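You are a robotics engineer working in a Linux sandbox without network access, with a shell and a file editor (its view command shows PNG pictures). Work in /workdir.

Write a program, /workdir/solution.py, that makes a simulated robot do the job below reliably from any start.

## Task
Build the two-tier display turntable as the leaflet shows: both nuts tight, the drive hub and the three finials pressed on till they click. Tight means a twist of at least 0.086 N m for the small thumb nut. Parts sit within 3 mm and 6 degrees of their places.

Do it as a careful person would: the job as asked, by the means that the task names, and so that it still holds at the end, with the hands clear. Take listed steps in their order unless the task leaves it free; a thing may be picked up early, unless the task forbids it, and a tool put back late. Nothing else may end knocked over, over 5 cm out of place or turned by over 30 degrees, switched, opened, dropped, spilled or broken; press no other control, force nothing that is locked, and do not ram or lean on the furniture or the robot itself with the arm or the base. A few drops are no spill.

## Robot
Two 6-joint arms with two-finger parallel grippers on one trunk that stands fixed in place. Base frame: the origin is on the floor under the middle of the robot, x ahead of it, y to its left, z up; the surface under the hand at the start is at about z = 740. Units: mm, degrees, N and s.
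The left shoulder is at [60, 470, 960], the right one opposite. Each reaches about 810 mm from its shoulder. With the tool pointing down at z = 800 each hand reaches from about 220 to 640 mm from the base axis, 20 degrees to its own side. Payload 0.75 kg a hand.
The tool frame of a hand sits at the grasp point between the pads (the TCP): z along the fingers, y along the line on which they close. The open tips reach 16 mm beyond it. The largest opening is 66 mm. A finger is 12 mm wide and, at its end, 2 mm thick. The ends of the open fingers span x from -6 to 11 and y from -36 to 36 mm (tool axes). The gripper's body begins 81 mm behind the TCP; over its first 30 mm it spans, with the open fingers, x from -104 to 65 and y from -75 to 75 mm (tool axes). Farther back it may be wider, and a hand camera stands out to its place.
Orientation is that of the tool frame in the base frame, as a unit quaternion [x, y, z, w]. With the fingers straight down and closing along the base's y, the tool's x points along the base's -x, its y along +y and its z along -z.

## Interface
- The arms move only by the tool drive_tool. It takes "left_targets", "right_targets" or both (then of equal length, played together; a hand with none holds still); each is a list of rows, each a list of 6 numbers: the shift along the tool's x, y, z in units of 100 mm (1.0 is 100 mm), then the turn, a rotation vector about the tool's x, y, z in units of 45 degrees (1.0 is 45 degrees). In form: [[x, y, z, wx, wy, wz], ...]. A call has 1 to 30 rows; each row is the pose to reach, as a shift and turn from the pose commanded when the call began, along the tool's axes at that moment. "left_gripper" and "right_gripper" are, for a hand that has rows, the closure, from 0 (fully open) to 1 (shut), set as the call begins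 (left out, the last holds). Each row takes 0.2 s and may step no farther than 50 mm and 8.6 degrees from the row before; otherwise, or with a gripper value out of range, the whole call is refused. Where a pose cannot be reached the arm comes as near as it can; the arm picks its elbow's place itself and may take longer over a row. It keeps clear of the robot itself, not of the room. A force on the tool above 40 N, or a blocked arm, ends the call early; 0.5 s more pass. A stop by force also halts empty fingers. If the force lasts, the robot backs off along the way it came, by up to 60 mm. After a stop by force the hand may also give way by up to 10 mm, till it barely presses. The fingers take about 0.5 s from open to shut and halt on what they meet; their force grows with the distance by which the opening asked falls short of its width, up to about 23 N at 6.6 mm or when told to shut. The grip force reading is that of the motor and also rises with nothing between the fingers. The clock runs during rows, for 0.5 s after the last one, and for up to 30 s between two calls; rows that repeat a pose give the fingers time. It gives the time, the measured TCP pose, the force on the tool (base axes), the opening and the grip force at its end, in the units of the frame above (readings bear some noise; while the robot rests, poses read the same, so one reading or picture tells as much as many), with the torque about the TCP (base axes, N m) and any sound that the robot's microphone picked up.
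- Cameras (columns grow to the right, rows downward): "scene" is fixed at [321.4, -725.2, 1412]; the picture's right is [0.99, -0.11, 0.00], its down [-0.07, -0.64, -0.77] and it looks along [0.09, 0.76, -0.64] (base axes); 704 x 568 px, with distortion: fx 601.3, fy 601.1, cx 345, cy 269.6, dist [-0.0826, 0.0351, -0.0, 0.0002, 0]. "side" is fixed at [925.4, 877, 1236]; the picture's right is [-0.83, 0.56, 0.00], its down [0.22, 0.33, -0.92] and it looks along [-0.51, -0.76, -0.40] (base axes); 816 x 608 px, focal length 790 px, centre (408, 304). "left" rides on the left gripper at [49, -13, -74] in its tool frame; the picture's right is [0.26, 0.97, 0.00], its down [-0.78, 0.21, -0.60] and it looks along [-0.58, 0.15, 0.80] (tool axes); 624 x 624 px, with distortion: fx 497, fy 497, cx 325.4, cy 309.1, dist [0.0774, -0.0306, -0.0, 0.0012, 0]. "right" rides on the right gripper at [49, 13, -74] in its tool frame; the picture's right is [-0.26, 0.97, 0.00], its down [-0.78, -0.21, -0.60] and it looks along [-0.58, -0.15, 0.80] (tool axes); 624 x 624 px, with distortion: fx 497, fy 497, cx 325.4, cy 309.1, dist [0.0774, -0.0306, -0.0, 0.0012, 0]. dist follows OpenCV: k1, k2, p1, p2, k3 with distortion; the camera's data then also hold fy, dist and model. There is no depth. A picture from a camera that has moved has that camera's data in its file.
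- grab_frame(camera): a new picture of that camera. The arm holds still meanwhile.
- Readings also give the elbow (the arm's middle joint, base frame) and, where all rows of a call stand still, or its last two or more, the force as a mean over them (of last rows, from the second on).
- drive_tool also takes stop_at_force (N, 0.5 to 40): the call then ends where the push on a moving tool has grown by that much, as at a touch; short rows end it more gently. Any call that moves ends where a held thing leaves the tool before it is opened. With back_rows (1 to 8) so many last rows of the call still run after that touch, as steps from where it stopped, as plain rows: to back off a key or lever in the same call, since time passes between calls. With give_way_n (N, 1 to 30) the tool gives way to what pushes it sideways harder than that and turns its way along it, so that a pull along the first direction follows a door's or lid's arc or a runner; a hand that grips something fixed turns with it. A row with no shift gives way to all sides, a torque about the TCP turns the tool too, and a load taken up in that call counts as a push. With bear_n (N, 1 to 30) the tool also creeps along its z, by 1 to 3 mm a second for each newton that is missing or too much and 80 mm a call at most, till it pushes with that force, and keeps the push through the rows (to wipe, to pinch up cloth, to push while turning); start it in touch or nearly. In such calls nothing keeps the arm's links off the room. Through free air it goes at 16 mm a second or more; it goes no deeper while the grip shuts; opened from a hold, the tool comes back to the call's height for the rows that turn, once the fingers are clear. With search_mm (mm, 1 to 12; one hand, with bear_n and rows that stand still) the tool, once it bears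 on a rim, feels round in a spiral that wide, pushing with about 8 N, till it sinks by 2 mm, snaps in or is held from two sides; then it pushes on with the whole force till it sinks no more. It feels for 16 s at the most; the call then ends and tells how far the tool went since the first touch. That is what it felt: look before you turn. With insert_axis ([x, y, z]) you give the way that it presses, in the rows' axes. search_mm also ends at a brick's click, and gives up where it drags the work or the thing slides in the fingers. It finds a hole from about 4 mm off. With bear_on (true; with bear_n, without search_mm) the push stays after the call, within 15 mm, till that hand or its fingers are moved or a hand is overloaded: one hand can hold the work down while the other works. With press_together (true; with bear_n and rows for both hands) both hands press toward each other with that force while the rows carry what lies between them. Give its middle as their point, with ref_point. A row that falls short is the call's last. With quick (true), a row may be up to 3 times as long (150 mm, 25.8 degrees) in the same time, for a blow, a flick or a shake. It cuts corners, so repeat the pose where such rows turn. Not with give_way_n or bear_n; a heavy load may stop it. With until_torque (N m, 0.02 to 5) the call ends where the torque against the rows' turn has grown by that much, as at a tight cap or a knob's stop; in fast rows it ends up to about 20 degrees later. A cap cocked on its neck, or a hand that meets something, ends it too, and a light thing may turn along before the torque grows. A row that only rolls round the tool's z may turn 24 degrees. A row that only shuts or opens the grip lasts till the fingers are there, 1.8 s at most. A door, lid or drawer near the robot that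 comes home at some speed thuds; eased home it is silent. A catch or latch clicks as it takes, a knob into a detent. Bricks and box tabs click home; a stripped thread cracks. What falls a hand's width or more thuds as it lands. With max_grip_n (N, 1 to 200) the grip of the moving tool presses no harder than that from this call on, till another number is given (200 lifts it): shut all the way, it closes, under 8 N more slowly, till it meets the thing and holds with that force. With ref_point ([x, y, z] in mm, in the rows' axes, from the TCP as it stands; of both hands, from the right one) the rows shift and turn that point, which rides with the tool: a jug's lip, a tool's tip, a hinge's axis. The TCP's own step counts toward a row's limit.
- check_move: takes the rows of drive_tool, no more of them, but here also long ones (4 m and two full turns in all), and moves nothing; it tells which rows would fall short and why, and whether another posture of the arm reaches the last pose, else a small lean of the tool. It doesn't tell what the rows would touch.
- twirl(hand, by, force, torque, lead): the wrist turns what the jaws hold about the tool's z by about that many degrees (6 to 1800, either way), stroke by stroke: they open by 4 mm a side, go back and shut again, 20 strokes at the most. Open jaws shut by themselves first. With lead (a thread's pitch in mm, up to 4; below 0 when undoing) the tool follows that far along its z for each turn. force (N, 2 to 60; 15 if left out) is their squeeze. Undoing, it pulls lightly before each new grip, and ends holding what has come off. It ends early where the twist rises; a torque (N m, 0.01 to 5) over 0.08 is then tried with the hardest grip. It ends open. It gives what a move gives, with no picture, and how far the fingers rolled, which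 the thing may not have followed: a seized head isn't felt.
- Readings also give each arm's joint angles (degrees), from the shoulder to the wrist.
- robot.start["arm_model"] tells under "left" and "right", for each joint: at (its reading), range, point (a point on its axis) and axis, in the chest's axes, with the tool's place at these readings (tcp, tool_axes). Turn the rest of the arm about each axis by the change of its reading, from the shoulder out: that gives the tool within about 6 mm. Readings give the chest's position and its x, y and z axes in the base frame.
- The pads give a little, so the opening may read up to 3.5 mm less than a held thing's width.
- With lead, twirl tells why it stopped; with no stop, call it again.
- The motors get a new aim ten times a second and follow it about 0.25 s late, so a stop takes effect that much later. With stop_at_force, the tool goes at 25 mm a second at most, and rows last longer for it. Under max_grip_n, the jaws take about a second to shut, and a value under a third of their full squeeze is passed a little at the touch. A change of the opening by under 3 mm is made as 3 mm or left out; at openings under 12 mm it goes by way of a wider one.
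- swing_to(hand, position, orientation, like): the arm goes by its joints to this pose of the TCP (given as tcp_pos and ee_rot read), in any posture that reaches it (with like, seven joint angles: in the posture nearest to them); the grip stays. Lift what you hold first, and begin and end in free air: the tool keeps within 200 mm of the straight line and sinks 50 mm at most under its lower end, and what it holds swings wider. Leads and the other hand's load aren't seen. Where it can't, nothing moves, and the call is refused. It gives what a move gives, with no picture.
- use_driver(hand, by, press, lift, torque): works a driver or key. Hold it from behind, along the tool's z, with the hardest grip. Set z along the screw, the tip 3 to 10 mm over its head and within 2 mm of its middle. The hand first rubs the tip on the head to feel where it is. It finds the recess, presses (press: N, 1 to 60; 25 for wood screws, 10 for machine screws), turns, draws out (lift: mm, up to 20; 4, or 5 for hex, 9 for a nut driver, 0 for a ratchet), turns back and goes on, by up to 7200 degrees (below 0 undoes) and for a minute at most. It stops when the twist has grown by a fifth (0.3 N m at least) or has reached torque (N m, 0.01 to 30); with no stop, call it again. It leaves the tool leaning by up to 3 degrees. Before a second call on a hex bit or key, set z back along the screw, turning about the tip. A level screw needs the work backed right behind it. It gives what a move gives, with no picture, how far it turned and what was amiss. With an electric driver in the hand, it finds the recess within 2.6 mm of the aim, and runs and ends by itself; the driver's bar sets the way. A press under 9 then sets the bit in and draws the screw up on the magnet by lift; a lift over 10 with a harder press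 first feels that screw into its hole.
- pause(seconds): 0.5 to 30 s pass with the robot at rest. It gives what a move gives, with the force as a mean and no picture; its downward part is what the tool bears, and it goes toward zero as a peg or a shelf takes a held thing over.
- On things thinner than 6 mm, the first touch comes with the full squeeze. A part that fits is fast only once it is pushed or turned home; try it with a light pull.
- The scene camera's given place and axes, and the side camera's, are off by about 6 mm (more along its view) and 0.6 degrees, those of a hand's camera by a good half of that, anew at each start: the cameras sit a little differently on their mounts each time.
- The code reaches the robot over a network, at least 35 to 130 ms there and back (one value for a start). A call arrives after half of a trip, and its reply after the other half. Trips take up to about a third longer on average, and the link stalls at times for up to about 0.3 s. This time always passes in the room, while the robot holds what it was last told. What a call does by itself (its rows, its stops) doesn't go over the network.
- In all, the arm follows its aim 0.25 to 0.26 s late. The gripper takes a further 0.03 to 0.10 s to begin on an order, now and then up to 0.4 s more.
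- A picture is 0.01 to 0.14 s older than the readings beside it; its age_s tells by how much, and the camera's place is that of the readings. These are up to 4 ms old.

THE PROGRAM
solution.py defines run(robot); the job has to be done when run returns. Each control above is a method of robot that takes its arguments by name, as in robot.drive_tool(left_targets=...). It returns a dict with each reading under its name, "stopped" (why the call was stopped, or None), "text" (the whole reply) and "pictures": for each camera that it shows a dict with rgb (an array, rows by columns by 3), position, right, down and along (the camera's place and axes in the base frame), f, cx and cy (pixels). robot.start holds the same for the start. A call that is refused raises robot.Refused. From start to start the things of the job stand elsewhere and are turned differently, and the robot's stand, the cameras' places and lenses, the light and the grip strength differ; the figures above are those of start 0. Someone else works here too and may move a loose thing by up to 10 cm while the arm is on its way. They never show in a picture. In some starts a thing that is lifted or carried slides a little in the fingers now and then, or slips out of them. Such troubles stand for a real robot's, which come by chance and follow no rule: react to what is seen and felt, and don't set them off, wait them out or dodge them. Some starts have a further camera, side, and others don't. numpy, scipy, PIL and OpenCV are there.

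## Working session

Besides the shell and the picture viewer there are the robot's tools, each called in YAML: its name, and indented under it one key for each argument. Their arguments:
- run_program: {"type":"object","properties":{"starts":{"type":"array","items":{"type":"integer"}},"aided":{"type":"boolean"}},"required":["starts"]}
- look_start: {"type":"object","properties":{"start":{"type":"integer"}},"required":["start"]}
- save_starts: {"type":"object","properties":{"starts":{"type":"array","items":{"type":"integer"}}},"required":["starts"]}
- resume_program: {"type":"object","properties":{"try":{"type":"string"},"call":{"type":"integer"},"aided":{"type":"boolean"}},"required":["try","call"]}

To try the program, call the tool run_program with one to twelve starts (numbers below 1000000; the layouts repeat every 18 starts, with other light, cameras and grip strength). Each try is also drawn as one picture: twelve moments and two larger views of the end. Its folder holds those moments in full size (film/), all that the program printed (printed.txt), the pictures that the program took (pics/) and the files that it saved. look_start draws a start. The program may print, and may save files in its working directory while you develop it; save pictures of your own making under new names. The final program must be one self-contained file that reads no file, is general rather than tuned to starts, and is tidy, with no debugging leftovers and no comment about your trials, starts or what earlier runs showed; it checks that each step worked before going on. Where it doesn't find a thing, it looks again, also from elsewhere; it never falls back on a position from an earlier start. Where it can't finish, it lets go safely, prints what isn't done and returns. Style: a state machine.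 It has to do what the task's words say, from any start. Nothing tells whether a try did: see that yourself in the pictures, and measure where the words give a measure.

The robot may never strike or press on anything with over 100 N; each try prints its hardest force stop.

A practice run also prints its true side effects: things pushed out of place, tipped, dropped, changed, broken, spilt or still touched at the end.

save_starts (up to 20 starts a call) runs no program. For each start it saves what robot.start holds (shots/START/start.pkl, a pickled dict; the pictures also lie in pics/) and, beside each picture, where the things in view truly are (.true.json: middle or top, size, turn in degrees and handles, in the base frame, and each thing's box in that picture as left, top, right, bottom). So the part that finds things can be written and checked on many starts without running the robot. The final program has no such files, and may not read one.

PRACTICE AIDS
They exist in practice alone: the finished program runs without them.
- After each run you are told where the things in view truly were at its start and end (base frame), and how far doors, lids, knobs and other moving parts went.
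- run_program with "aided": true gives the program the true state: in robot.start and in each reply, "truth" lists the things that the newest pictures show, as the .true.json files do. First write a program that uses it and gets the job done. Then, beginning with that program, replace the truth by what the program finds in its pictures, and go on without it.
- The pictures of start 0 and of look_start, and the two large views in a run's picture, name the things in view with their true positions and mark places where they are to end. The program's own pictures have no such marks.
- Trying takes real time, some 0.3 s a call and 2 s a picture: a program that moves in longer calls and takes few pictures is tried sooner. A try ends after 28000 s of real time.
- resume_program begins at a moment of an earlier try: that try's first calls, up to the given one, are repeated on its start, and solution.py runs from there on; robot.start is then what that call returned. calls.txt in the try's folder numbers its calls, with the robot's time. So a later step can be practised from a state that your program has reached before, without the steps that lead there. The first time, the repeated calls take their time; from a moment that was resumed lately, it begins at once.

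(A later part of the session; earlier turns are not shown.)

```bash
cd /workdir && cat src/m_job.py
```

```text
from l_work import *  # dev

# ---------------------------------------------------------------------------
# The job, as a state machine
# ---------------------------------------------------------------------------

PATIENCE = 24
SNUG, TIGHT, PITCH = 0.055, 0.092, 0.7
NUT_GRIP = np.array([0.8, 0.0, 13.5])
# For pressing a part: the height of a point on its axis, how far from that the finger tips stay, and their opening.
PRESSES = {HUB: (14.64, 0.0, 0), FINIAL: (10.0, 8.45, 6)}
# Parts that can be knocked out of their slots until another kind of part covers them.
COVERS = {MOTOR: NUT, HUB: PLATTER, BRACKET: PLATTER, ROLLER: PLATTER, PILLAR: TIER, TIER: FINIAL, FINIAL: None}


class Job(Workplace):
    """Each state is a method that returns the next state, or None at the end."""

    def __init__(self, robot):
        super().__init__(robot)
        self.views, self.doubted, self.move, self.thing, self.hint = [], [], None, None, None
        self.planner = Planner(self.scene, self.arms)
        self.progress, self.fruitless, self.searched, self.unsure = 0, 0, False, False

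    def survey(self):
        """Looks over the table, and finds where each camera sits from the fingers."""
        for arm in self.arms:
            self.park(arm)
        for arm in self.arms:
            views = list(self.sweep_table(arm))
            mounts = sorted((fit_fingers(arm, view) for view in views), key=lambda found: -found[1])
            change = np.median([to_twist(mount @ inv(arm.listed_mount)) for mount, _ in mounts[:5]], axis=0)
            arm.mount = arm.finger_mount = to_pose(change) @ arm.listed_mount
            self.views += [arm.register(view) for view in views]
        return self.calibrate

    def calibrate(self):
        """Finds the errors of the arms from views of the base and the upper tier."""
        sightings = []
        for kind in (BASE, TIER):
            view, fit = find_large(self.views, kind)
            sightings.append((view, Thing(kind, fit.pose), fit))
        base, tier = landmarks = [thing for _, thing, _ in sightings]
        for arm in self.arms[::-1]:
            self.views += self.circle_landmarks(arm, landmarks)
        for reach in (90, 12):
            sightings = sight_landmarks(self.views, landmarks, reach)
            for arm in self.arms:
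                arm.balance = mat_balance([sighting for sighting in sightings if sighting[0].arm is arm])
            adjust(self.arms, landmarks, sightings)
            for view in self.views:
                view.arm.register(view)
        base.slot = Slot(BASE, None, base.pose, 0)
        self.scene.things, self.scene.ground = [base, tier], Ground(base.pose)
        return self.take_stock

    def take_stock(self):
        self.scene.scan(self.views, self.views, True)
        self.views = []
        return self.choose

    def choose(self):
        """Takes up the first step of the leaflet that is not done."""
        checkpoint(self)  # dev
        progress = sum(bool(thing.slot) + thing.fast for thing in self.scene.things)
        self.fruitless = 0 if progress > self.progress else self.fruitless + 1
        self.move, self.progress = None, max(progress, self.progress)
        if not self.fruitless:
            self.scene.failures.clear()
        if self.fruitless > PATIENCE:
            return self.finish
        if any([arm.has_heard('pop') for arm in self.arms]):
            self.unsure = True
            for thing in self.scene.placed(FINIAL if self.scene.placed(PLATTER) else HUB):
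                thing.fast = False
        if self.unsure:
            return self.inspect
        if self.doubted:
            return self.check
        self.thing = next((thing for thing in self.scene.things if thing.vague), None)
        if self.thing:
            return self.examine
        if self.scene.missing() and not self.searched:
            return self.search
        for kind, *_ in STEPS:
            if kind in self.skip: continue  # dev
            self.thing = next((thing for thing in self.scene.placed(kind) if not thing.fast), None)
            if self.thing:
                return self.screw if kind is NUT else self.press
            slots, loose = self.scene.open_slots(kind), self.scene.loose(kind)
            if slots and not loose:
                self.fruitless += PATIENCE // 2
                return self.search
            if slots:
                self.move = self.planner.look_ahead(kind) or self.planner.advance(loose, slots)
                if self.move is None:
                    log('NO PLAN', kind.name)  # dev
                    self.fruitless += PATIENCE // 4
                    self.thing = loose[self.fruitless % len(loose)]
                    return self.examine
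                return self.preview if kind in (HUB, PLATTER, TIER) and self.move.slot.final else self.approach
        return self.finish
    skip = ()  # dev

    def lose(self, thing):
        """Takes a part as missing, to be looked for near where it last was."""
        log('LOSE', thing.kind.name, thing.centre.round())  # dev
        self.scene.forget(thing)
        self.doubted = [other for other in self.doubted if other in self.scene.things]
        self.hint, self.searched = thing.centre, False

    def search(self):
        """Looks for the missing parts."""
        for series in self.search_rounds(self.hint):
            views = []
            for view in series:
                views.append(view)
                self.scene.scan([view], views, False)
                if not self.scene.missing():
                    break
            if self.scene.missing() and views:
                self.scene.scan(views, views, True)
            if not self.scene.missing():
                break
        self.hint, self.searched = None, True
        return self.choose

    def examine(self):
        """Looks closely, from several sides, at a part that lies oddly, showed faintly, or could not be taken."""
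        thing, self.thing.vague = self.thing, False
        views = list(self.views_of(thing, False))
        if thing.kind in (PLATTER, TIER):
            seen = any([self.scene.relocate(view, thing) for view in views])
        else:
            seen = self.scene.study(views, thing)
        if not seen:
            self.scene.phantoms.append(thing.centre)
            self.lose(thing)
        return self.choose

    def preview(self):
        """Looks at a slot from where the hand will be, as the part in the hand will hide it."""
        move, parent = self.move, self.move.slot.parent
        goal = best_goal(move.arm, move, inv(move.grasp.pose), self.scene.heights(move.thing))
        if goal is not None:
            self.travel(move.arm, shift(z=move.slot.entry + 20) @ goal @ move.grasp.pose, FULL_OPENING)
            view = move.arm.look()
            self.scene.anchor(view, parent)
            if parent.kind is not PLATTER:
                self.scene.verify(view, parent)
        return self.approach

    def approach(self):
        """Hovers over the part and comes down to it, looking whether it still lies as planned."""
        move, arm, thing = self.move, self.move.arm, self.move.thing
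        opening = widest_opening(self.scene.heights(thing), move.tool, move.grasp.width)
        self.travel(arm, move.tool @ shift(z=-HOVER), opening)
        along = move.tool[:3, 2]
        above = min(apply(move.tool, TIP) @ along - (apply(thing.pose, thing.kind.shape.corners) @ along).min() + 5, 24)
        for stops in ((HOVER - 10, above), ()):
            expected = thing.pose
            if not self.scene.relocate(arm.look(), thing):
                self.scene.phantoms.append(thing.centre)
                self.lose(thing)
                return self.withdraw
            distance, angle = thing.kind.miss(thing.pose, expected)
            if distance > 5 or angle > 8:
                return self.withdraw
            move.tool, move.origin.offset = thing.pose @ inv(expected) @ move.tool, thing.pose
            if stops or distance > 1.2:
                arm.approach(move.tool, TIP, along, stops or (above,), 1.2)
        return self.grip

    def grip(self):
        """Shuts the fingers on the part and draws it out of where it lies."""
        move, arm, thing = self.move, self.move.arm, self.move.thing
        along = move.tool[:3, 2]
        if arm.creep(move.tool, TIP, along, 8) > 2.5:
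            return self.drop_grasp
        log('grip at', np.round(arm.error(move.tool, TIP, along), 2))  # dev
        arm.jaws(0)
        log('gripped', arm.width, move.grasp.width)  # dev
        move.held = inv(arm.pose) @ thing.pose
        if not move.holding:
            return self.drop_grasp
        arm.payload = thing.kind.mass
        if thing.kind in SEATS and arm.creep(shift(z=14) @ arm.pose, move.point, UP, 3.5, 7.5) > 4:
            return self.drop_grasp
        arm.shift_by(25 * UP)
        return self.carry

    def drop_grasp(self):
        """Gives up a grasp that does not work, leaving the part where it lies."""
        log('DROP GRASP')  # dev
        self.scene.failures.append((self.move.arm, self.move.tool))
        self.move.thing.vague = True
        return self.withdraw

    def withdraw(self):
        """Opens the fingers and draws them back."""
        arm, move = self.active, self.move
        arm.payload = 0.0
        if move:
            move.held = None
            arm.relax()
            arm.jaws(widest_opening(self.scene.heights(move.thing), arm.pose, move.grasp.width))
        arm.shift_by(-arm.pose[:3, 2] * HOVER)
        return self.choose

    def carry(self):
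        """Takes the held part to above its slot, or back where it came from if it won't go there."""
        move, arm, thing = self.move, self.move.arm, self.move.thing
        heights = self.scene.heights(thing)
        move.goal = best_goal(arm, move, move.held, heights) if move.tries < 4 else None
        if move.goal is None and move.slot is not move.origin:
            log('PUT BACK', move.tries)  # dev
            move.slot, move.tries = move.origin, 0
            self.scene.failures.append((arm, move.tool))
            return self.carry
        if move.goal is None:
            thing.pose = shift(*(move.slot.pose - arm.pose @ move.held)[:2, 3]) @ arm.pose @ move.held
            move.goal = shift(z=self.scene.floor - thing.bottom) @ thing.pose
            move.slot.offset = move.goal
        self.travel(arm, shift(z=move.slot.entry + 16) @ move.target, carried=move)
        return self.aim

    def aim(self):
        """Looks at the held part and its slot, and lines them up."""
        move, arm, thing = self.move, self.move.arm, self.move.thing
        for stops in ((11, 5), (2,)):
            view, expected = arm.look(), move.held
            fit = fit_held(view, thing.kind, view.tool @ expected)
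            if not move.holding:
                return self.recover
            if fit.score > 0.3:
                move.held = inv(view.tool) @ thing.kind.nearest(fit.pose, view.tool @ expected)
            log('held', round(fit.score, 2), to_twist(move.held @ inv(expected)))  # dev
            thing.pose = view.tool @ move.held
            if self.scene.anchor(view, move.slot.parent, thing) is False and move.slot.final and not self.scene.failures:
                move.tries, self.unsure = 4, True
                return self.carry
            move.goal = thing.kind.nearest(move.slot.pose, move.goal)
            if thing.kind.miss(move.held, expected)[1] > 6:
                move.tries += 0.5
                return self.carry
            tolerance = 0.7 if stops == (2,) and move.slot.entry else 2.5
            arm.approach(self.dithered(), move.point, -UP, move.slot.entry + np.array(stops), tolerance)
        return self.insert

    def dithered(self):
        """The target of the move; after the second try, a little to one side of it."""
        return shift(*polar(0.9 * (self.move.tries >= 2), 100 * self.fruitless + 180 * self.move.tries)) @ self.move.target

    def insert(self):
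        """Lowers the part into its slot, and lifts it again where it is held up."""
        move, arm, kind = self.move, self.move.arm, self.move.thing.kind
        rest = 4.5 * (kind is NUT and move.slot.final)
        left = arm.creep(shift(z=rest - 0.8) @ self.dithered(), move.point, -UP, 3.5, 2.5 + 5 * move.slot.final) - 0.8 + rest
        log('inserted', np.round(arm.error(move.target, move.point, -UP), 2))  # dev
        entered = left < move.slot.entry - 3
        if entered and kind in PRESSES:
            move.thing.fast = arm.press(move.target, move.point, 2.5)
            return self.release
        if left < move.slot.leeway or not move.slot.entry or move.tries >= (2 if entered else 5):
            return self.release
        log('BLOCKED', round(left, 1))  # dev
        show(arm.look(), [(kind.shape, arm.pose @ move.held)], 'blocked')  # dev
        move.tries += 1
        arm.creep(shift(z=move.slot.entry + 2) @ move.target, move.point, UP, 4, 7.5)
        arm.step(shift(z=move.slot.entry + 16) @ move.target)
        return self.aim if move.tries < 4 else self.carry

    def release(self):
        """Lets go of the part."""
        move, thing = self.move, self.move.thing
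        thing.pose = move.arm.pose @ move.held
        if move.slot.final:
            thing.slot, thing.pose = move.slot, shift(*(move.slot.pose - thing.pose)[:2, 3]) @ thing.pose
            self.doubted.append(thing)
            self.unsure |= thing.kind in (ROLLER, PILLAR, FINIAL) and not self.scene.open_slots(thing.kind)
        self.withdraw()
        return self.check if move.slot.final else self.choose

    def check(self):
        """Looks closely whether a part is in its slot."""
        thing, view = self.doubted[-1], None
        for view in self.views_of(thing, self.move and thing.kind not in (PLATTER, TIER)):
            self.scene.anchor(view, thing.slot.parent, thing)
            if self.scene.verify(view, thing):
                self.doubted.pop()
                return self.choose
        log('NOT SEATED')  # dev
        self.unsure = True
        self.lose(thing)
        return self.choose

    def inspect(self):
        """Looks over the build from several sides: it may have been pushed, or parts knocked out of it."""
        scene, self.unsure = self.scene, False
        roots = scene.placed(BASE) + scene.placed(PLATTER)
        unseen = [thing for kind, cover in COVERS.items() if not scene.placed(cover) for thing in scene.placed(kind)]
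        for view in self.look_around(np.mean([thing.centre for thing in unseen + roots], axis=0), 230, 3):
            if all([scene.anchor(view, root) for root in roots]):
                unseen = [thing for thing in unseen if not scene.verify(view, thing)]
                if not unseen:
                    break
        self.doubted += [thing for thing in unseen if thing not in self.doubted]
        return self.choose

    def views_of(self, thing, from_here):
        if from_here:
            yield self.active.look()
        yield from self.look_around(thing.centre, 130 + 1.2 * thing.kind.shape.radius, 3)

    def screw(self):
        """Runs a nut down its stud, stroke by stroke, until it is seated and withstands the twist."""
        nut, snug, proofs = self.thing, False, 0
        arm, tool = stance(self.arms, nut.centre, NUT_GRIP, [-150], 24, self.scene.heights(nut))
        self.travel(arm, tool @ shift(z=-HOVER), 26)
        for stroke in range(18):
            height = max(nut.pose[2, 3] - nut.slot.pose[2, 3], 0)
            if stroke % 3 == 0 and not self.scene.anchor(arm.look(), nut.slot.parent, nut):
                self.unsure = True
                break
            nut.pose = shift(z=height) @ nut.slot.pose
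            tool = shift(*(nut.centre - apply(tool, NUT_GRIP))) @ tool
            if not stroke:
                arm.approach(tool, NUT_GRIP, tool[:3, 2], (HOVER - 10, 14), 1.2)
            arm.settle(tool, NUT_GRIP, 1.0)
            arm.jaws(0)
            if arm.width < 10:
                self.lose(nut)
                break
            start = arm.q[5]
            snug, proven = (arm.twist(28, TIGHT),) * 2 if snug else (arm.twist(300, SNUG), False)
            proofs = proofs + 1 if proven else 0
            nut.pose = shift(z=-PITCH * abs(arm.q[5] - start) / 360) @ nut.pose
            log('stroke', stroke, round(height, 2), snug, proofs, arm.width, round(abs(arm.q[5] - start)), arm.reply[arm.side + '_grip_force'])  # dev
            arm.jaws(24)
            if proofs == 2:
                return self.check_nut
            arm.roll(-150)
        return self.withdraw

    def check_nut(self):
        """Looks whether a nut that withstands the twist is down on the motor's ear."""
        nut, heights = self.thing, []
        self.withdraw()
        for view in self.views_of(nut, True):
            self.scene.anchor(view, nut.slot.parent, nut)
            if self.scene.gauge(view, nut, nut.slot):
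                heights.append(nut.pose[2, 3] - nut.slot.pose[2, 3])
            if heights and min(heights) < 1.5:
                nut.pose, nut.fast = nut.slot.pose, True
                break
        return self.choose

    def press(self):
        """Presses a part home with the finger tips. One that is down and does not yield is home already."""
        thing = self.thing
        height, reach, opening = PRESSES[thing.kind]
        tip = TIP + reach * UP
        arm, tool = stance(self.arms, apply(thing.pose, height * UP), tip, [-90, 90], opening, self.scene.heights(thing))
        self.travel(arm, shift(z=30) @ tool, opening)
        view = arm.look()
        self.scene.anchor(view, thing.slot.parent, thing)
        if not self.scene.verify(view, thing):
            self.doubted.append(thing)
            return self.choose
        tool = shift(*(apply(thing.pose, height * UP) - apply(tool, tip))) @ tool
        arm.approach(tool, tip, -UP, (20, 9, 3), 0.7)
        arm.creep(shift(z=-1.5) @ tool, tip, -UP, 3)
        down = (thing.pose - thing.slot.pose)[2, 3] < 0.8 and self.fruitless > 0
        thing.fast = arm.press(tool, tip, 5) or down
        arm.relax()
        arm.shift_by(30 * UP)
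        self.doubted.append(thing)
        return self.choose

    def recover(self):
        """Goes on after a move was cut short or a part was lost."""
        arm, move = self.active, self.move
        log('RECOVER')  # dev
        self.fruitless, self.unsure = self.fruitless + 1, True
        arm.relax()
        if move is None or move.held is None:
            return self.drop_grasp if move else self.withdraw
        arm.jaws(0)
        move.thing.pose = arm.pose @ move.held
        if not move.holding:
            self.lose(move.thing)
            return self.withdraw
        if norm((move.thing.pose - move.origin.pose)[:3, 3]) < 8 or self.fruitless > PATIENCE:
            return self.drop_grasp
        move.tries += 1
        arm.shift_by(15 * UP)
        return self.carry

    def finish(self):
        """Parks the arms and tells what is not done."""
        if self.active:
            self.park(self.active)
        for kind, *_ in STEPS:
            left = kind.count - sum(thing.fast for thing in self.scene.all(kind))
            if left:
                print(f'Not done: {left} of {kind.count} {kind.name} parts are not in place and fast.')
        return None


def run(robot):
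    job = Job(robot)
    state = job.survey
    while state:
        try:
            state = state()
        except Stopped:
            state = job.recover
```

```bash
cd /workdir && cat src/a_geom.py src/e_chain.py src/f_arm.py
```

```text
from copy import copy
from functools import lru_cache
from itertools import combinations, product

import cv2
import numpy as np
from scipy.optimize import least_squares, linear_sum_assignment
from scipy.spatial import ConvexHull, KDTree
from scipy.spatial.transform import Rotation
from devlog import log, keep, trace, checkpoint, show  # dev

# ---------------------------------------------------------------------------
# Poses are 4 x 4 matrices. Lengths are in mm, angles in degrees.
# ---------------------------------------------------------------------------

UP = np.array([0.0, 0.0, 1.0])


def unit(v):
    v = np.asarray(v, float)
    return v / np.maximum(np.linalg.norm(v, axis=-1, keepdims=True), 1e-12)


def norm(v):
    return float(np.linalg.norm(v))


def wrap(angle, period=360.0):
    return (angle + period / 2) % period - period / 2


def heading(v):
    return float(np.degrees(np.arctan2(v[1], v[0])))


def angle_between(a, b):
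    return float(np.degrees(np.arccos(np.clip(unit(a) @ unit(b), -1, 1))))


def shift(x=0.0, y=0.0, z=0.0):
    pose = np.eye(4)
    pose[:3, 3] = x, y, z
    return pose


def turn(vector):
    """The pose that turns by a rotation vector."""
    pose = np.eye(4)
    pose[:3, :3] = cv2.Rodrigues(np.radians(np.array(vector, float)))[0]
    return pose


def axis_turn(i, angle):
    c, s = np.cos(np.radians(angle)), np.sin(np.radians(angle))
    j, k = (i + 1) % 3, (i + 2) % 3
    pose = np.zeros(np.shape(angle) + (4, 4))
    pose[..., j, j], pose[..., j, k], pose[..., k, j], pose[..., k, k] = c, -s, s, c
    pose[..., i, i] = pose[..., 3, 3] = 1
    return pose


def rx(angle):
    return axis_turn(0, angle)


def ry(angle):
    return axis_turn(1, angle)


def rz(angle):
    return axis_turn(2, angle)


def inv(pose):
    return np.linalg.inv(pose)


def apply(pose, points):
    return np.asarray(points, float) @ pose[:3, :3].T + pose[:3, 3]


def to_pose(twist):
    pose = turn(twist[3:6])
    pose[:3, 3] = twist[:3]
    return pose


def to_twist(pose):
    return np.concatenate([pose[..., :3, 3], Rotation.from_matrix(pose[..., :3, :3]).as_rotvec(degrees=True)], -1)


def placed(pose, position):
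    """The same orientation at another position."""
    out = pose.copy()
    out[:3, 3] = position
    return out


def flattened(pose):
    """A pose without its height and its tilt."""
    return shift(*pose[:2, 3]) @ rz(heading(pose[:, 0]))


def swing(a, b):
    """The least turn that takes direction a to direction b."""
    axis = np.cross(unit(a), unit(b))
    if norm(axis) < 1e-9:
        axis = np.cross(unit(a), [0.6, 0.8, 0.01])
    return turn(unit(axis) * angle_between(a, b))
from d_parts import *  # dev

# ---------------------------------------------------------------------------
# Kinematics of the two arms
# ---------------------------------------------------------------------------

UPPER_ARM, FOREARM, WRIST_TO_TCP, UPPER_ARM_KINK = 305.94, 300.0, 199.7, 11.31
JOINT_LOW = np.array([-170.0, -100.0, 31.0, -100.0, 12.0, -170.0])
JOINT_HIGH = np.array([170.0, 69.8, 160.0, 100.0, 123.0, 170.0])
JOINT_STOPS = np.array([175.0, 70.0, 178.0, 175.0, 126.0, 175.0]) - 0.1
FLANGE = ry(-90) @ TOOL_DOWN @ shift(z=WRIST_TO_TCP)


class Chain:
    """The six joints of one arm, from the shoulder to the wrist."""

    def __init__(self, side):
        self.sign = -1 if side == 'left' else 1
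        self.shoulder = np.array([60.0, -470.0 * self.sign, 960.0])

    def frames(self, q):
        """The pose of each joint after its turn, then that of the tool."""
        q = np.transpose(q)
        waist = shift(*self.shoulder) @ rz(self.sign * q[0])
        upper = waist @ ry(q[1] + UPPER_ARM_KINK)
        fore = upper @ shift(z=UPPER_ARM) @ ry(q[2] - UPPER_ARM_KINK - 90)
        roll = fore @ shift(FOREARM) @ rx(self.sign * q[3])
        pitch = roll @ ry(q[4])
        twist = pitch @ rx(self.sign * q[5])
        return waist, upper, fore, roll, pitch, twist, twist @ FLANGE

    def forward(self, q):
        return self.frames(q)[-1]

    def inverse(self, poses):
        """Joint angles for a tool pose, or for an array of them."""
        wrist = poses[..., :3, 3] - WRIST_TO_TCP * poses[..., :3, 2] - self.shoulder
        bearing = np.arctan2(wrist[..., 1], wrist[..., 0])
        slope = np.arctan2(np.hypot(wrist[..., 0], wrist[..., 1]), wrist[..., 2])
        d = np.clip(np.linalg.norm(wrist, axis=-1), 50, UPPER_ARM + FOREARM - 0.1)
        upper = slope - np.arccos((UPPER_ARM**2 + d**2 - FOREARM**2) / (2 * UPPER_ARM * d))
        fore = slope + np.arccos((FOREARM**2 + d**2 - UPPER_ARM**2) / (2 * FOREARM * d))
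        c, s = np.cos(bearing), np.sin(bearing)
        x = np.stack([c * np.sin(fore), s * np.sin(fore), np.cos(fore)], -1)
        y = np.stack([-s, c, 0 * c], -1)
        hand = np.stack([x, y, np.cross(x, y)], -2) @ poses[..., :3, :3] @ FLANGE[:3, :3].T
        q = np.stack([self.sign * bearing, upper, fore - upper,
                      self.sign * np.arctan2(hand[..., 1, 0], -hand[..., 2, 0]),
                      np.arccos(np.clip(hand[..., 0, 0], -1, 1)),
                      self.sign * np.arctan2(hand[..., 0, 1], hand[..., 0, 2])], -1)
        return np.degrees(q) + [0, -UPPER_ARM_KINK, UPPER_ARM_KINK, 0, 0, 0]

    def axes(self, frames):
        columns = ((2, self.sign), (1, 1), (1, 1), (0, self.sign), (1, 1), (0, self.sign))
        return np.array([f[:3, i] * sign for f, (i, sign) in zip(frames, columns)])

    def jacobian(self, q):
        """The tool's shift (mm) and turn (degrees) in base axes for each degree of each joint."""
        frames = self.frames(q)
        axes = self.axes(frames)
        levers = frames[-1][:3, 3] - np.array([f[:3, 3] for f in frames[:6]])
        return np.c_[np.radians(np.cross(axes, levers)), axes].T

    def load(self, q, payload=0.0):
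        """The torque (N m) that gravity puts on each joint."""
        frames = self.frames(q)
        axes, origins = self.axes(frames), np.array([f[:3, 3] for f in frames[:6]])
        torque = np.zeros(6)
        for mass, link, centre in ((0.8, 1, (0, 0, 214)), (0.75, 2, (180, 0, 0)), (0.8, 6, (0, 0, -115)),
                                   (payload, 6, (0, 0, 15))):
            moments = np.cross(apply(frames[link], centre) - origins, -UP * mass * 0.00981)
            torque += (moments * axes).sum(1) * (np.arange(6) <= link)
        return torque
from e_chain import *  # dev

# ---------------------------------------------------------------------------
# Driving one arm. Each joint trails its aim by a sag and by a slack from friction.
# ---------------------------------------------------------------------------

FULL_OPENING, SNAPS = 66.0, ('snap', 'click')
JOINT_STIFFNESS = np.array([43.0, 265.0, 227.0, 10.0, 37.0, 10.0])
DEAD_BAND = np.array([0.02, 0.03, 0.04, 0.04, 0.04, 0.1])
LEARNING = np.array([0.6, 0.4, 0.35, 0.35, 0.35, 0.3])


class Stopped(Exception):
    """The robot ended a move early."""


class Arm(Chain):
    """An arm with its calibration. Poses are true ones, joint angles are as the robot reads them."""

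    def __init__(self, robot, side):
        super().__init__(side)
        self.robot, self.side = robot, side
        along, right = unit([-0.577, -0.1525 * self.sign, 0.8025]), unit([-0.1525 * self.sign, 0.577, 0])
        self.listed_mount = shift(48.7, 13 * self.sign, -73.3)
        self.listed_mount[:3, :3] = np.c_[right, np.cross(along, right), along]
        self.finger_mount = self.mount = self.listed_mount
        self.offsets, self.drift, self.footing = np.zeros(6), np.zeros(3), np.eye(4)
        self.bias, self.way = np.zeros((2, 6)), np.zeros(6)
        self.payload, self.heard, self.balance = 0.0, set(), np.ones(3)
        self.note(robot.start)
        self.aim = self.q

    @property
    def pose(self):
        return self.tool(self.q)

    def excess(self, q):
        """How far the true joint angles lie from the read ones: fixed offsets, and a drift of the tool."""
        q = np.clip(q, JOINT_LOW - 3, JOINT_HIGH + 3)
        return self.offsets + 100 * (self.inverse(shift(*self.drift / 100) @ self.forward(q)) - q)

    def tool(self, q):
        return self.footing @ self.forward(q + self.excess(q))

    def joints(self, poses):
        q = true = self.inverse(inv(self.footing) @ poses)
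        for _ in range(8 if true.ndim == 1 else 3):
            q = true - self.excess(q)
        return q

    def room(self, poses):
        """How many degrees the joints stay inside their limits at these poses."""
        q = self.joints(poses)
        return np.minimum(q - JOINT_LOW, JOINT_HIGH - q).min(-1)

    def note(self, reply):
        """Takes the readings from a reply, merging the rounded joint angles with the rounded pose."""
        q = np.delete(np.array(reply[self.side + '_joint angles'], float), 2)
        model = self.forward(q)
        rotation = Rotation.from_quat(reply[self.side + '_ee_rot']) * Rotation.from_matrix(model[:3, :3].T)
        miss = np.r_[reply[self.side + '_tcp_pos'] - model[:3, 3], rotation.as_rotvec(degrees=True), np.zeros(6)]
        weights = 1 / np.repeat([0.15, 0.08, 0.05, 0.05], 3)
        rows = np.r_[self.jacobian(q), np.eye(6)] * weights[:, None]
        self.q = q + np.linalg.lstsq(rows, miss * weights, rcond=None)[0]
        self.width = float(reply[self.side + '_grip_width'])
        self.reply = reply
        for line in reply['text'].lower().splitlines():
            if line.startswith('heard'):
                self.heard.update(line.replace(',', ' ').split())

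    def has_heard(self, *sounds):
        """Whether one of these sounds came since this was last asked."""
        found = self.heard.intersection(sounds)
        self.heard -= found
        return bool(found)

    def view(self, picture):
        view = View(picture)
        view.q = self.inverse(view.given @ inv(self.listed_mount))
        view.arm, view.width = self, self.width
        return self.register(view)

    def register(self, view):
        """Places one of this arm's views by the present calibration."""
        view.tool = self.tool(view.q)
        view.pose = view.tool @ self.mount
        view.blockers = [(finger_shape(round(view.width)), view.tool)]
        view.balance, view.maps = np.float32(self.balance), {}
        return view

    def look(self):
        picture = self.robot.grab_frame(camera=self.side)['pictures'][self.side]
        view = self.view(picture)
        keep(view, picture)  # dev
        return view

    def lag(self, q, way):
        """By how much the joints stand beyond their aims after moving that way (0: midway in their slack)."""
        weight = self.load(q)[1]
        sag = np.array([0, 0.21 * weight, 0.25, 0, 0.15, 0]) + self.deflection(q, self.payload * 9.81)
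        slack = np.array([0.16, 0.5 + 0.087 * abs(weight), 0.3, 0.15, 0.3, 0.17])
        return sag + self.bias.mean(0) - way * (slack + (self.bias[0] - self.bias[1]) / 2)

    def deflection(self, q, force, point=TIP):
        """How far the joints give under a downward force at a point of the tool."""
        jacobian = self.jacobian(q)
        lever = self.forward(q)[:3, :3] @ point
        sink = -(jacobian[2] + np.radians(np.cross(jacobian[3:].T, lever))[:, 2])
        return np.degrees(np.degrees(sink) * force / 1000 / JOINT_STIFFNESS)

    def take(self, reply, aim):
        self.note(reply)
        self.aim = aim
        trace(self)  # dev
        if reply['stopped']:
            self.aim = self.q
            raise Stopped(reply['stopped'])

    def send(self, aims, opening=None, **options):
        """Drives through joint aims, one a row. The tool strays from them by a millimetre or two."""
        rows = []
        for aim in np.minimum(aims, JOINT_STOPS):
            last = rows[-1] if rows else self.aim
            step = to_twist(inv(self.forward(last)) @ self.forward(aim))
            count = int(max(norm(step[:3]) / 47, norm(step[3:]) / 8.2, abs(aim[5] - last[5]) / 8.2)) + 1
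            rows += list(np.linspace(last, aim, count + 1)[1:])
        if opening is not None:
            options[self.side + '_gripper'] = float(np.clip(1 - opening / FULL_OPENING, 0, 1))
        for first in range(0, len(rows), 30):
            origin, part = inv(self.forward(self.aim)), rows[first:first + 30]
            targets = [(to_twist(origin @ self.forward(aim)) / np.repeat([100, 45], 3)).tolist() for aim in part]
            self.take(self.robot.drive_tool(**{self.side + '_targets': targets}, **options), part[-1])

    def set_aim(self, aim):
        """Gives the joints a nearby aim, which they then have exactly."""
        aim = np.minimum(aim, JOINT_STOPS)
        pose = self.forward(aim)
        try:
            self.take(self.robot.swing_to(hand=self.side, position=pose[:3, 3].tolist(),
                                          orientation=Rotation.from_matrix(pose[:3, :3]).as_quat().tolist(),
                                          like=np.insert(aim, 2, 0).tolist()), aim)
        except self.robot.Refused:
            self.send([aim])

    def reach(self, pose):
        return np.clip(self.joints(pose), JOINT_LOW - 1, JOINT_HIGH + 1)

    def step(self, pose, free=True, push=0.0):
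        """A short and exact move, with a downward push. In free air it also shows how the joints lag."""
        q = self.reach(pose)
        way = np.sign(q - self.q) * (np.abs(q - self.q) > DEAD_BAND)
        if way[1] * self.way[1] < 0 and not push:
            self.set_aim(self.q - self.lag(self.q, 0.7 * way))
        self.set_aim(q - self.lag(q, np.where(way != 0, way, 0.5 * self.way)) + self.deflection(q, push))
        self.way = np.where(way != 0, way, self.way)
        if free:
            miss = np.clip(self.q - q, -0.6, 0.6) * (way != 0)
            self.bias += LEARNING * miss * np.where([way < 0, way > 0], 1, 0.3)

    def follow(self, path, opening=None):
        """Drives through joint angles, one a row, taking up the slack."""
        aims, last = [], self.q
        for q in path:
            way = np.sign(q - last) * (np.abs(q - last) > DEAD_BAND / np.sqrt(len(path)))
            aims.append(q - self.lag(q, way))
            self.way, last = np.where(way != 0, way, self.way), q
        self.send(aims + aims[-1:] * 2, opening)

    def sweep(self, corners, opening=None, speed=1.0):
        """Goes through joint angles at an even pace, starting and ending gently."""
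        corners = np.array([self.q, *corners])
        dense = np.concatenate([np.linspace(a, b, 8, False) for a, b in zip(corners, corners[1:])] + [corners[-1:]])
        poses = [self.forward(q) for q in dense]
        steps = [to_twist(inv(a) @ b) for a, b in zip(poses, poses[1:])]
        gone = np.cumsum([0] + [max(norm(s[:3]) / 42, norm(s[3:]) / 7.5, 1e-6) for s in steps])
        k = np.arange(int(gone[-1] / speed) + 3)
        pace = np.cumsum(np.minimum(1, np.minimum(0.5 * (k + 1), 0.12 * 2.5**k[::-1].clip(0, 9))))
        marks = pace / pace[-1] * gone[-1]
        self.follow(np.array([np.interp(marks, gone, column) for column in dense.T]).T, opening)

    def shift_by(self, offset):
        """Moves the tool in a straight line, with care over the first stretch."""
        start = self.pose
        for share in (0.3, 1.0):
            self.step(shift(*(share * offset)) @ start, share == 1)

    def error(self, target, point, along):
        """How far a point of the tool has yet to go along a line, and by how much it is beside it."""
        offset = apply(target, point) - apply(self.pose, point)
        return float(offset @ along), norm(offset - along * (offset @ along))

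    def approach(self, target, point, along, stops, tolerance):
        """Steps along the line to a target, halting so far from it, and then onto that line if it is beside it."""
        for ahead in stops:
            self.step(shift(*(-ahead * along)) @ target)
            log('   step', round(ahead, 1), np.round(self.error(target, point, along), 2))  # dev
        for _ in range(4):
            ahead, beside = self.error(target, point, along)
            if beside < tolerance:
                break
            self.step(shift(*(-max(ahead, stops[-1]) * along)) @ target)
            log('   again', np.round(self.error(target, point, along), 2))  # dev

    def settle(self, target, point, tolerance):
        """Steps until a point of the tool is at its target."""
        for _ in range(5):
            if norm(apply(target, point) - apply(self.pose, point)) < tolerance:
                break
            self.step(target)

    def creep(self, target, point, along, stride, force=0.0):
        """Goes along a line in short steps, pushing up to that hard where it is held up; tells what is left."""
        push = 0.0
        for _ in range(16):
            ahead = self.error(target, point, along)[0]
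            if ahead < 0.7 or push > force:
                break
            length = min(stride, ahead)
            self.step(shift(*((length - ahead) * along)) @ target, False, -push * along[2])
            moved = ahead - self.error(target, point, along)[0]
            log('   creep', push, np.round(self.error(target, point, along), 2))  # dev
            push = push + 2.5 if moved < 0.3 * length else max(push - 2.5, 0)
        return self.error(target, point, along)[0]

    def press(self, target, point, depth):
        """Presses a point of the tool down, harder and harder, to at most that far below a target, until it snaps."""
        for push in np.arange(6, 45, 3.5):
            left, force = self.error(target, point, -UP)[0], self.reply[self.side + '_contact_force']
            if self.heard.intersection(SNAPS) or left < -depth or (push > 10 and (force[2] > 31 or norm(force) > 34)):
                break
            q = self.reach(shift(z=left - 0.5) @ target)
            give = self.deflection(q, push)
            self.way = np.clip(2 * give, -1, 1)
            self.set_aim(q - self.lag(q, self.way) + give)
            log('   press', push, np.round(self.error(target, point, -UP), 1), np.round(self.reply[self.side + '_contact_force']))  # dev
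        return self.has_heard(*SNAPS)

    def roll(self, angle):
        """Turns the last joint alone to an angle, counted clockwise about the tool's z."""
        self.set_aim(np.r_[(self.q - self.lag(self.q, 0))[:5], angle * self.sign])

    def twist(self, angle, torque):
        """Turns the last joint by an angle; tells whether the torque against it reached that much on the way."""
        rows = [[0, 0, 0, 0, 0, a / 45] for a in np.linspace(0, angle, min(30, abs(angle) // 4) + 1)[1:]]
        self.relax()
        try:
            self.take(self.robot.drive_tool(**{self.side + '_targets': rows}, until_torque=torque),
                      self.aim + [0, 0, 0, 0, 0, angle * self.sign])
        except Stopped as stop:
            if 'torque' not in str(stop):
                raise
            self.relax()
            return True
        return False

    def jaws(self, opening):
        self.send([self.aim] * 4, opening)

    def relax(self):
        """Takes the push off without moving."""
        self.set_aim(self.q - self.lag(self.q, 0))
```

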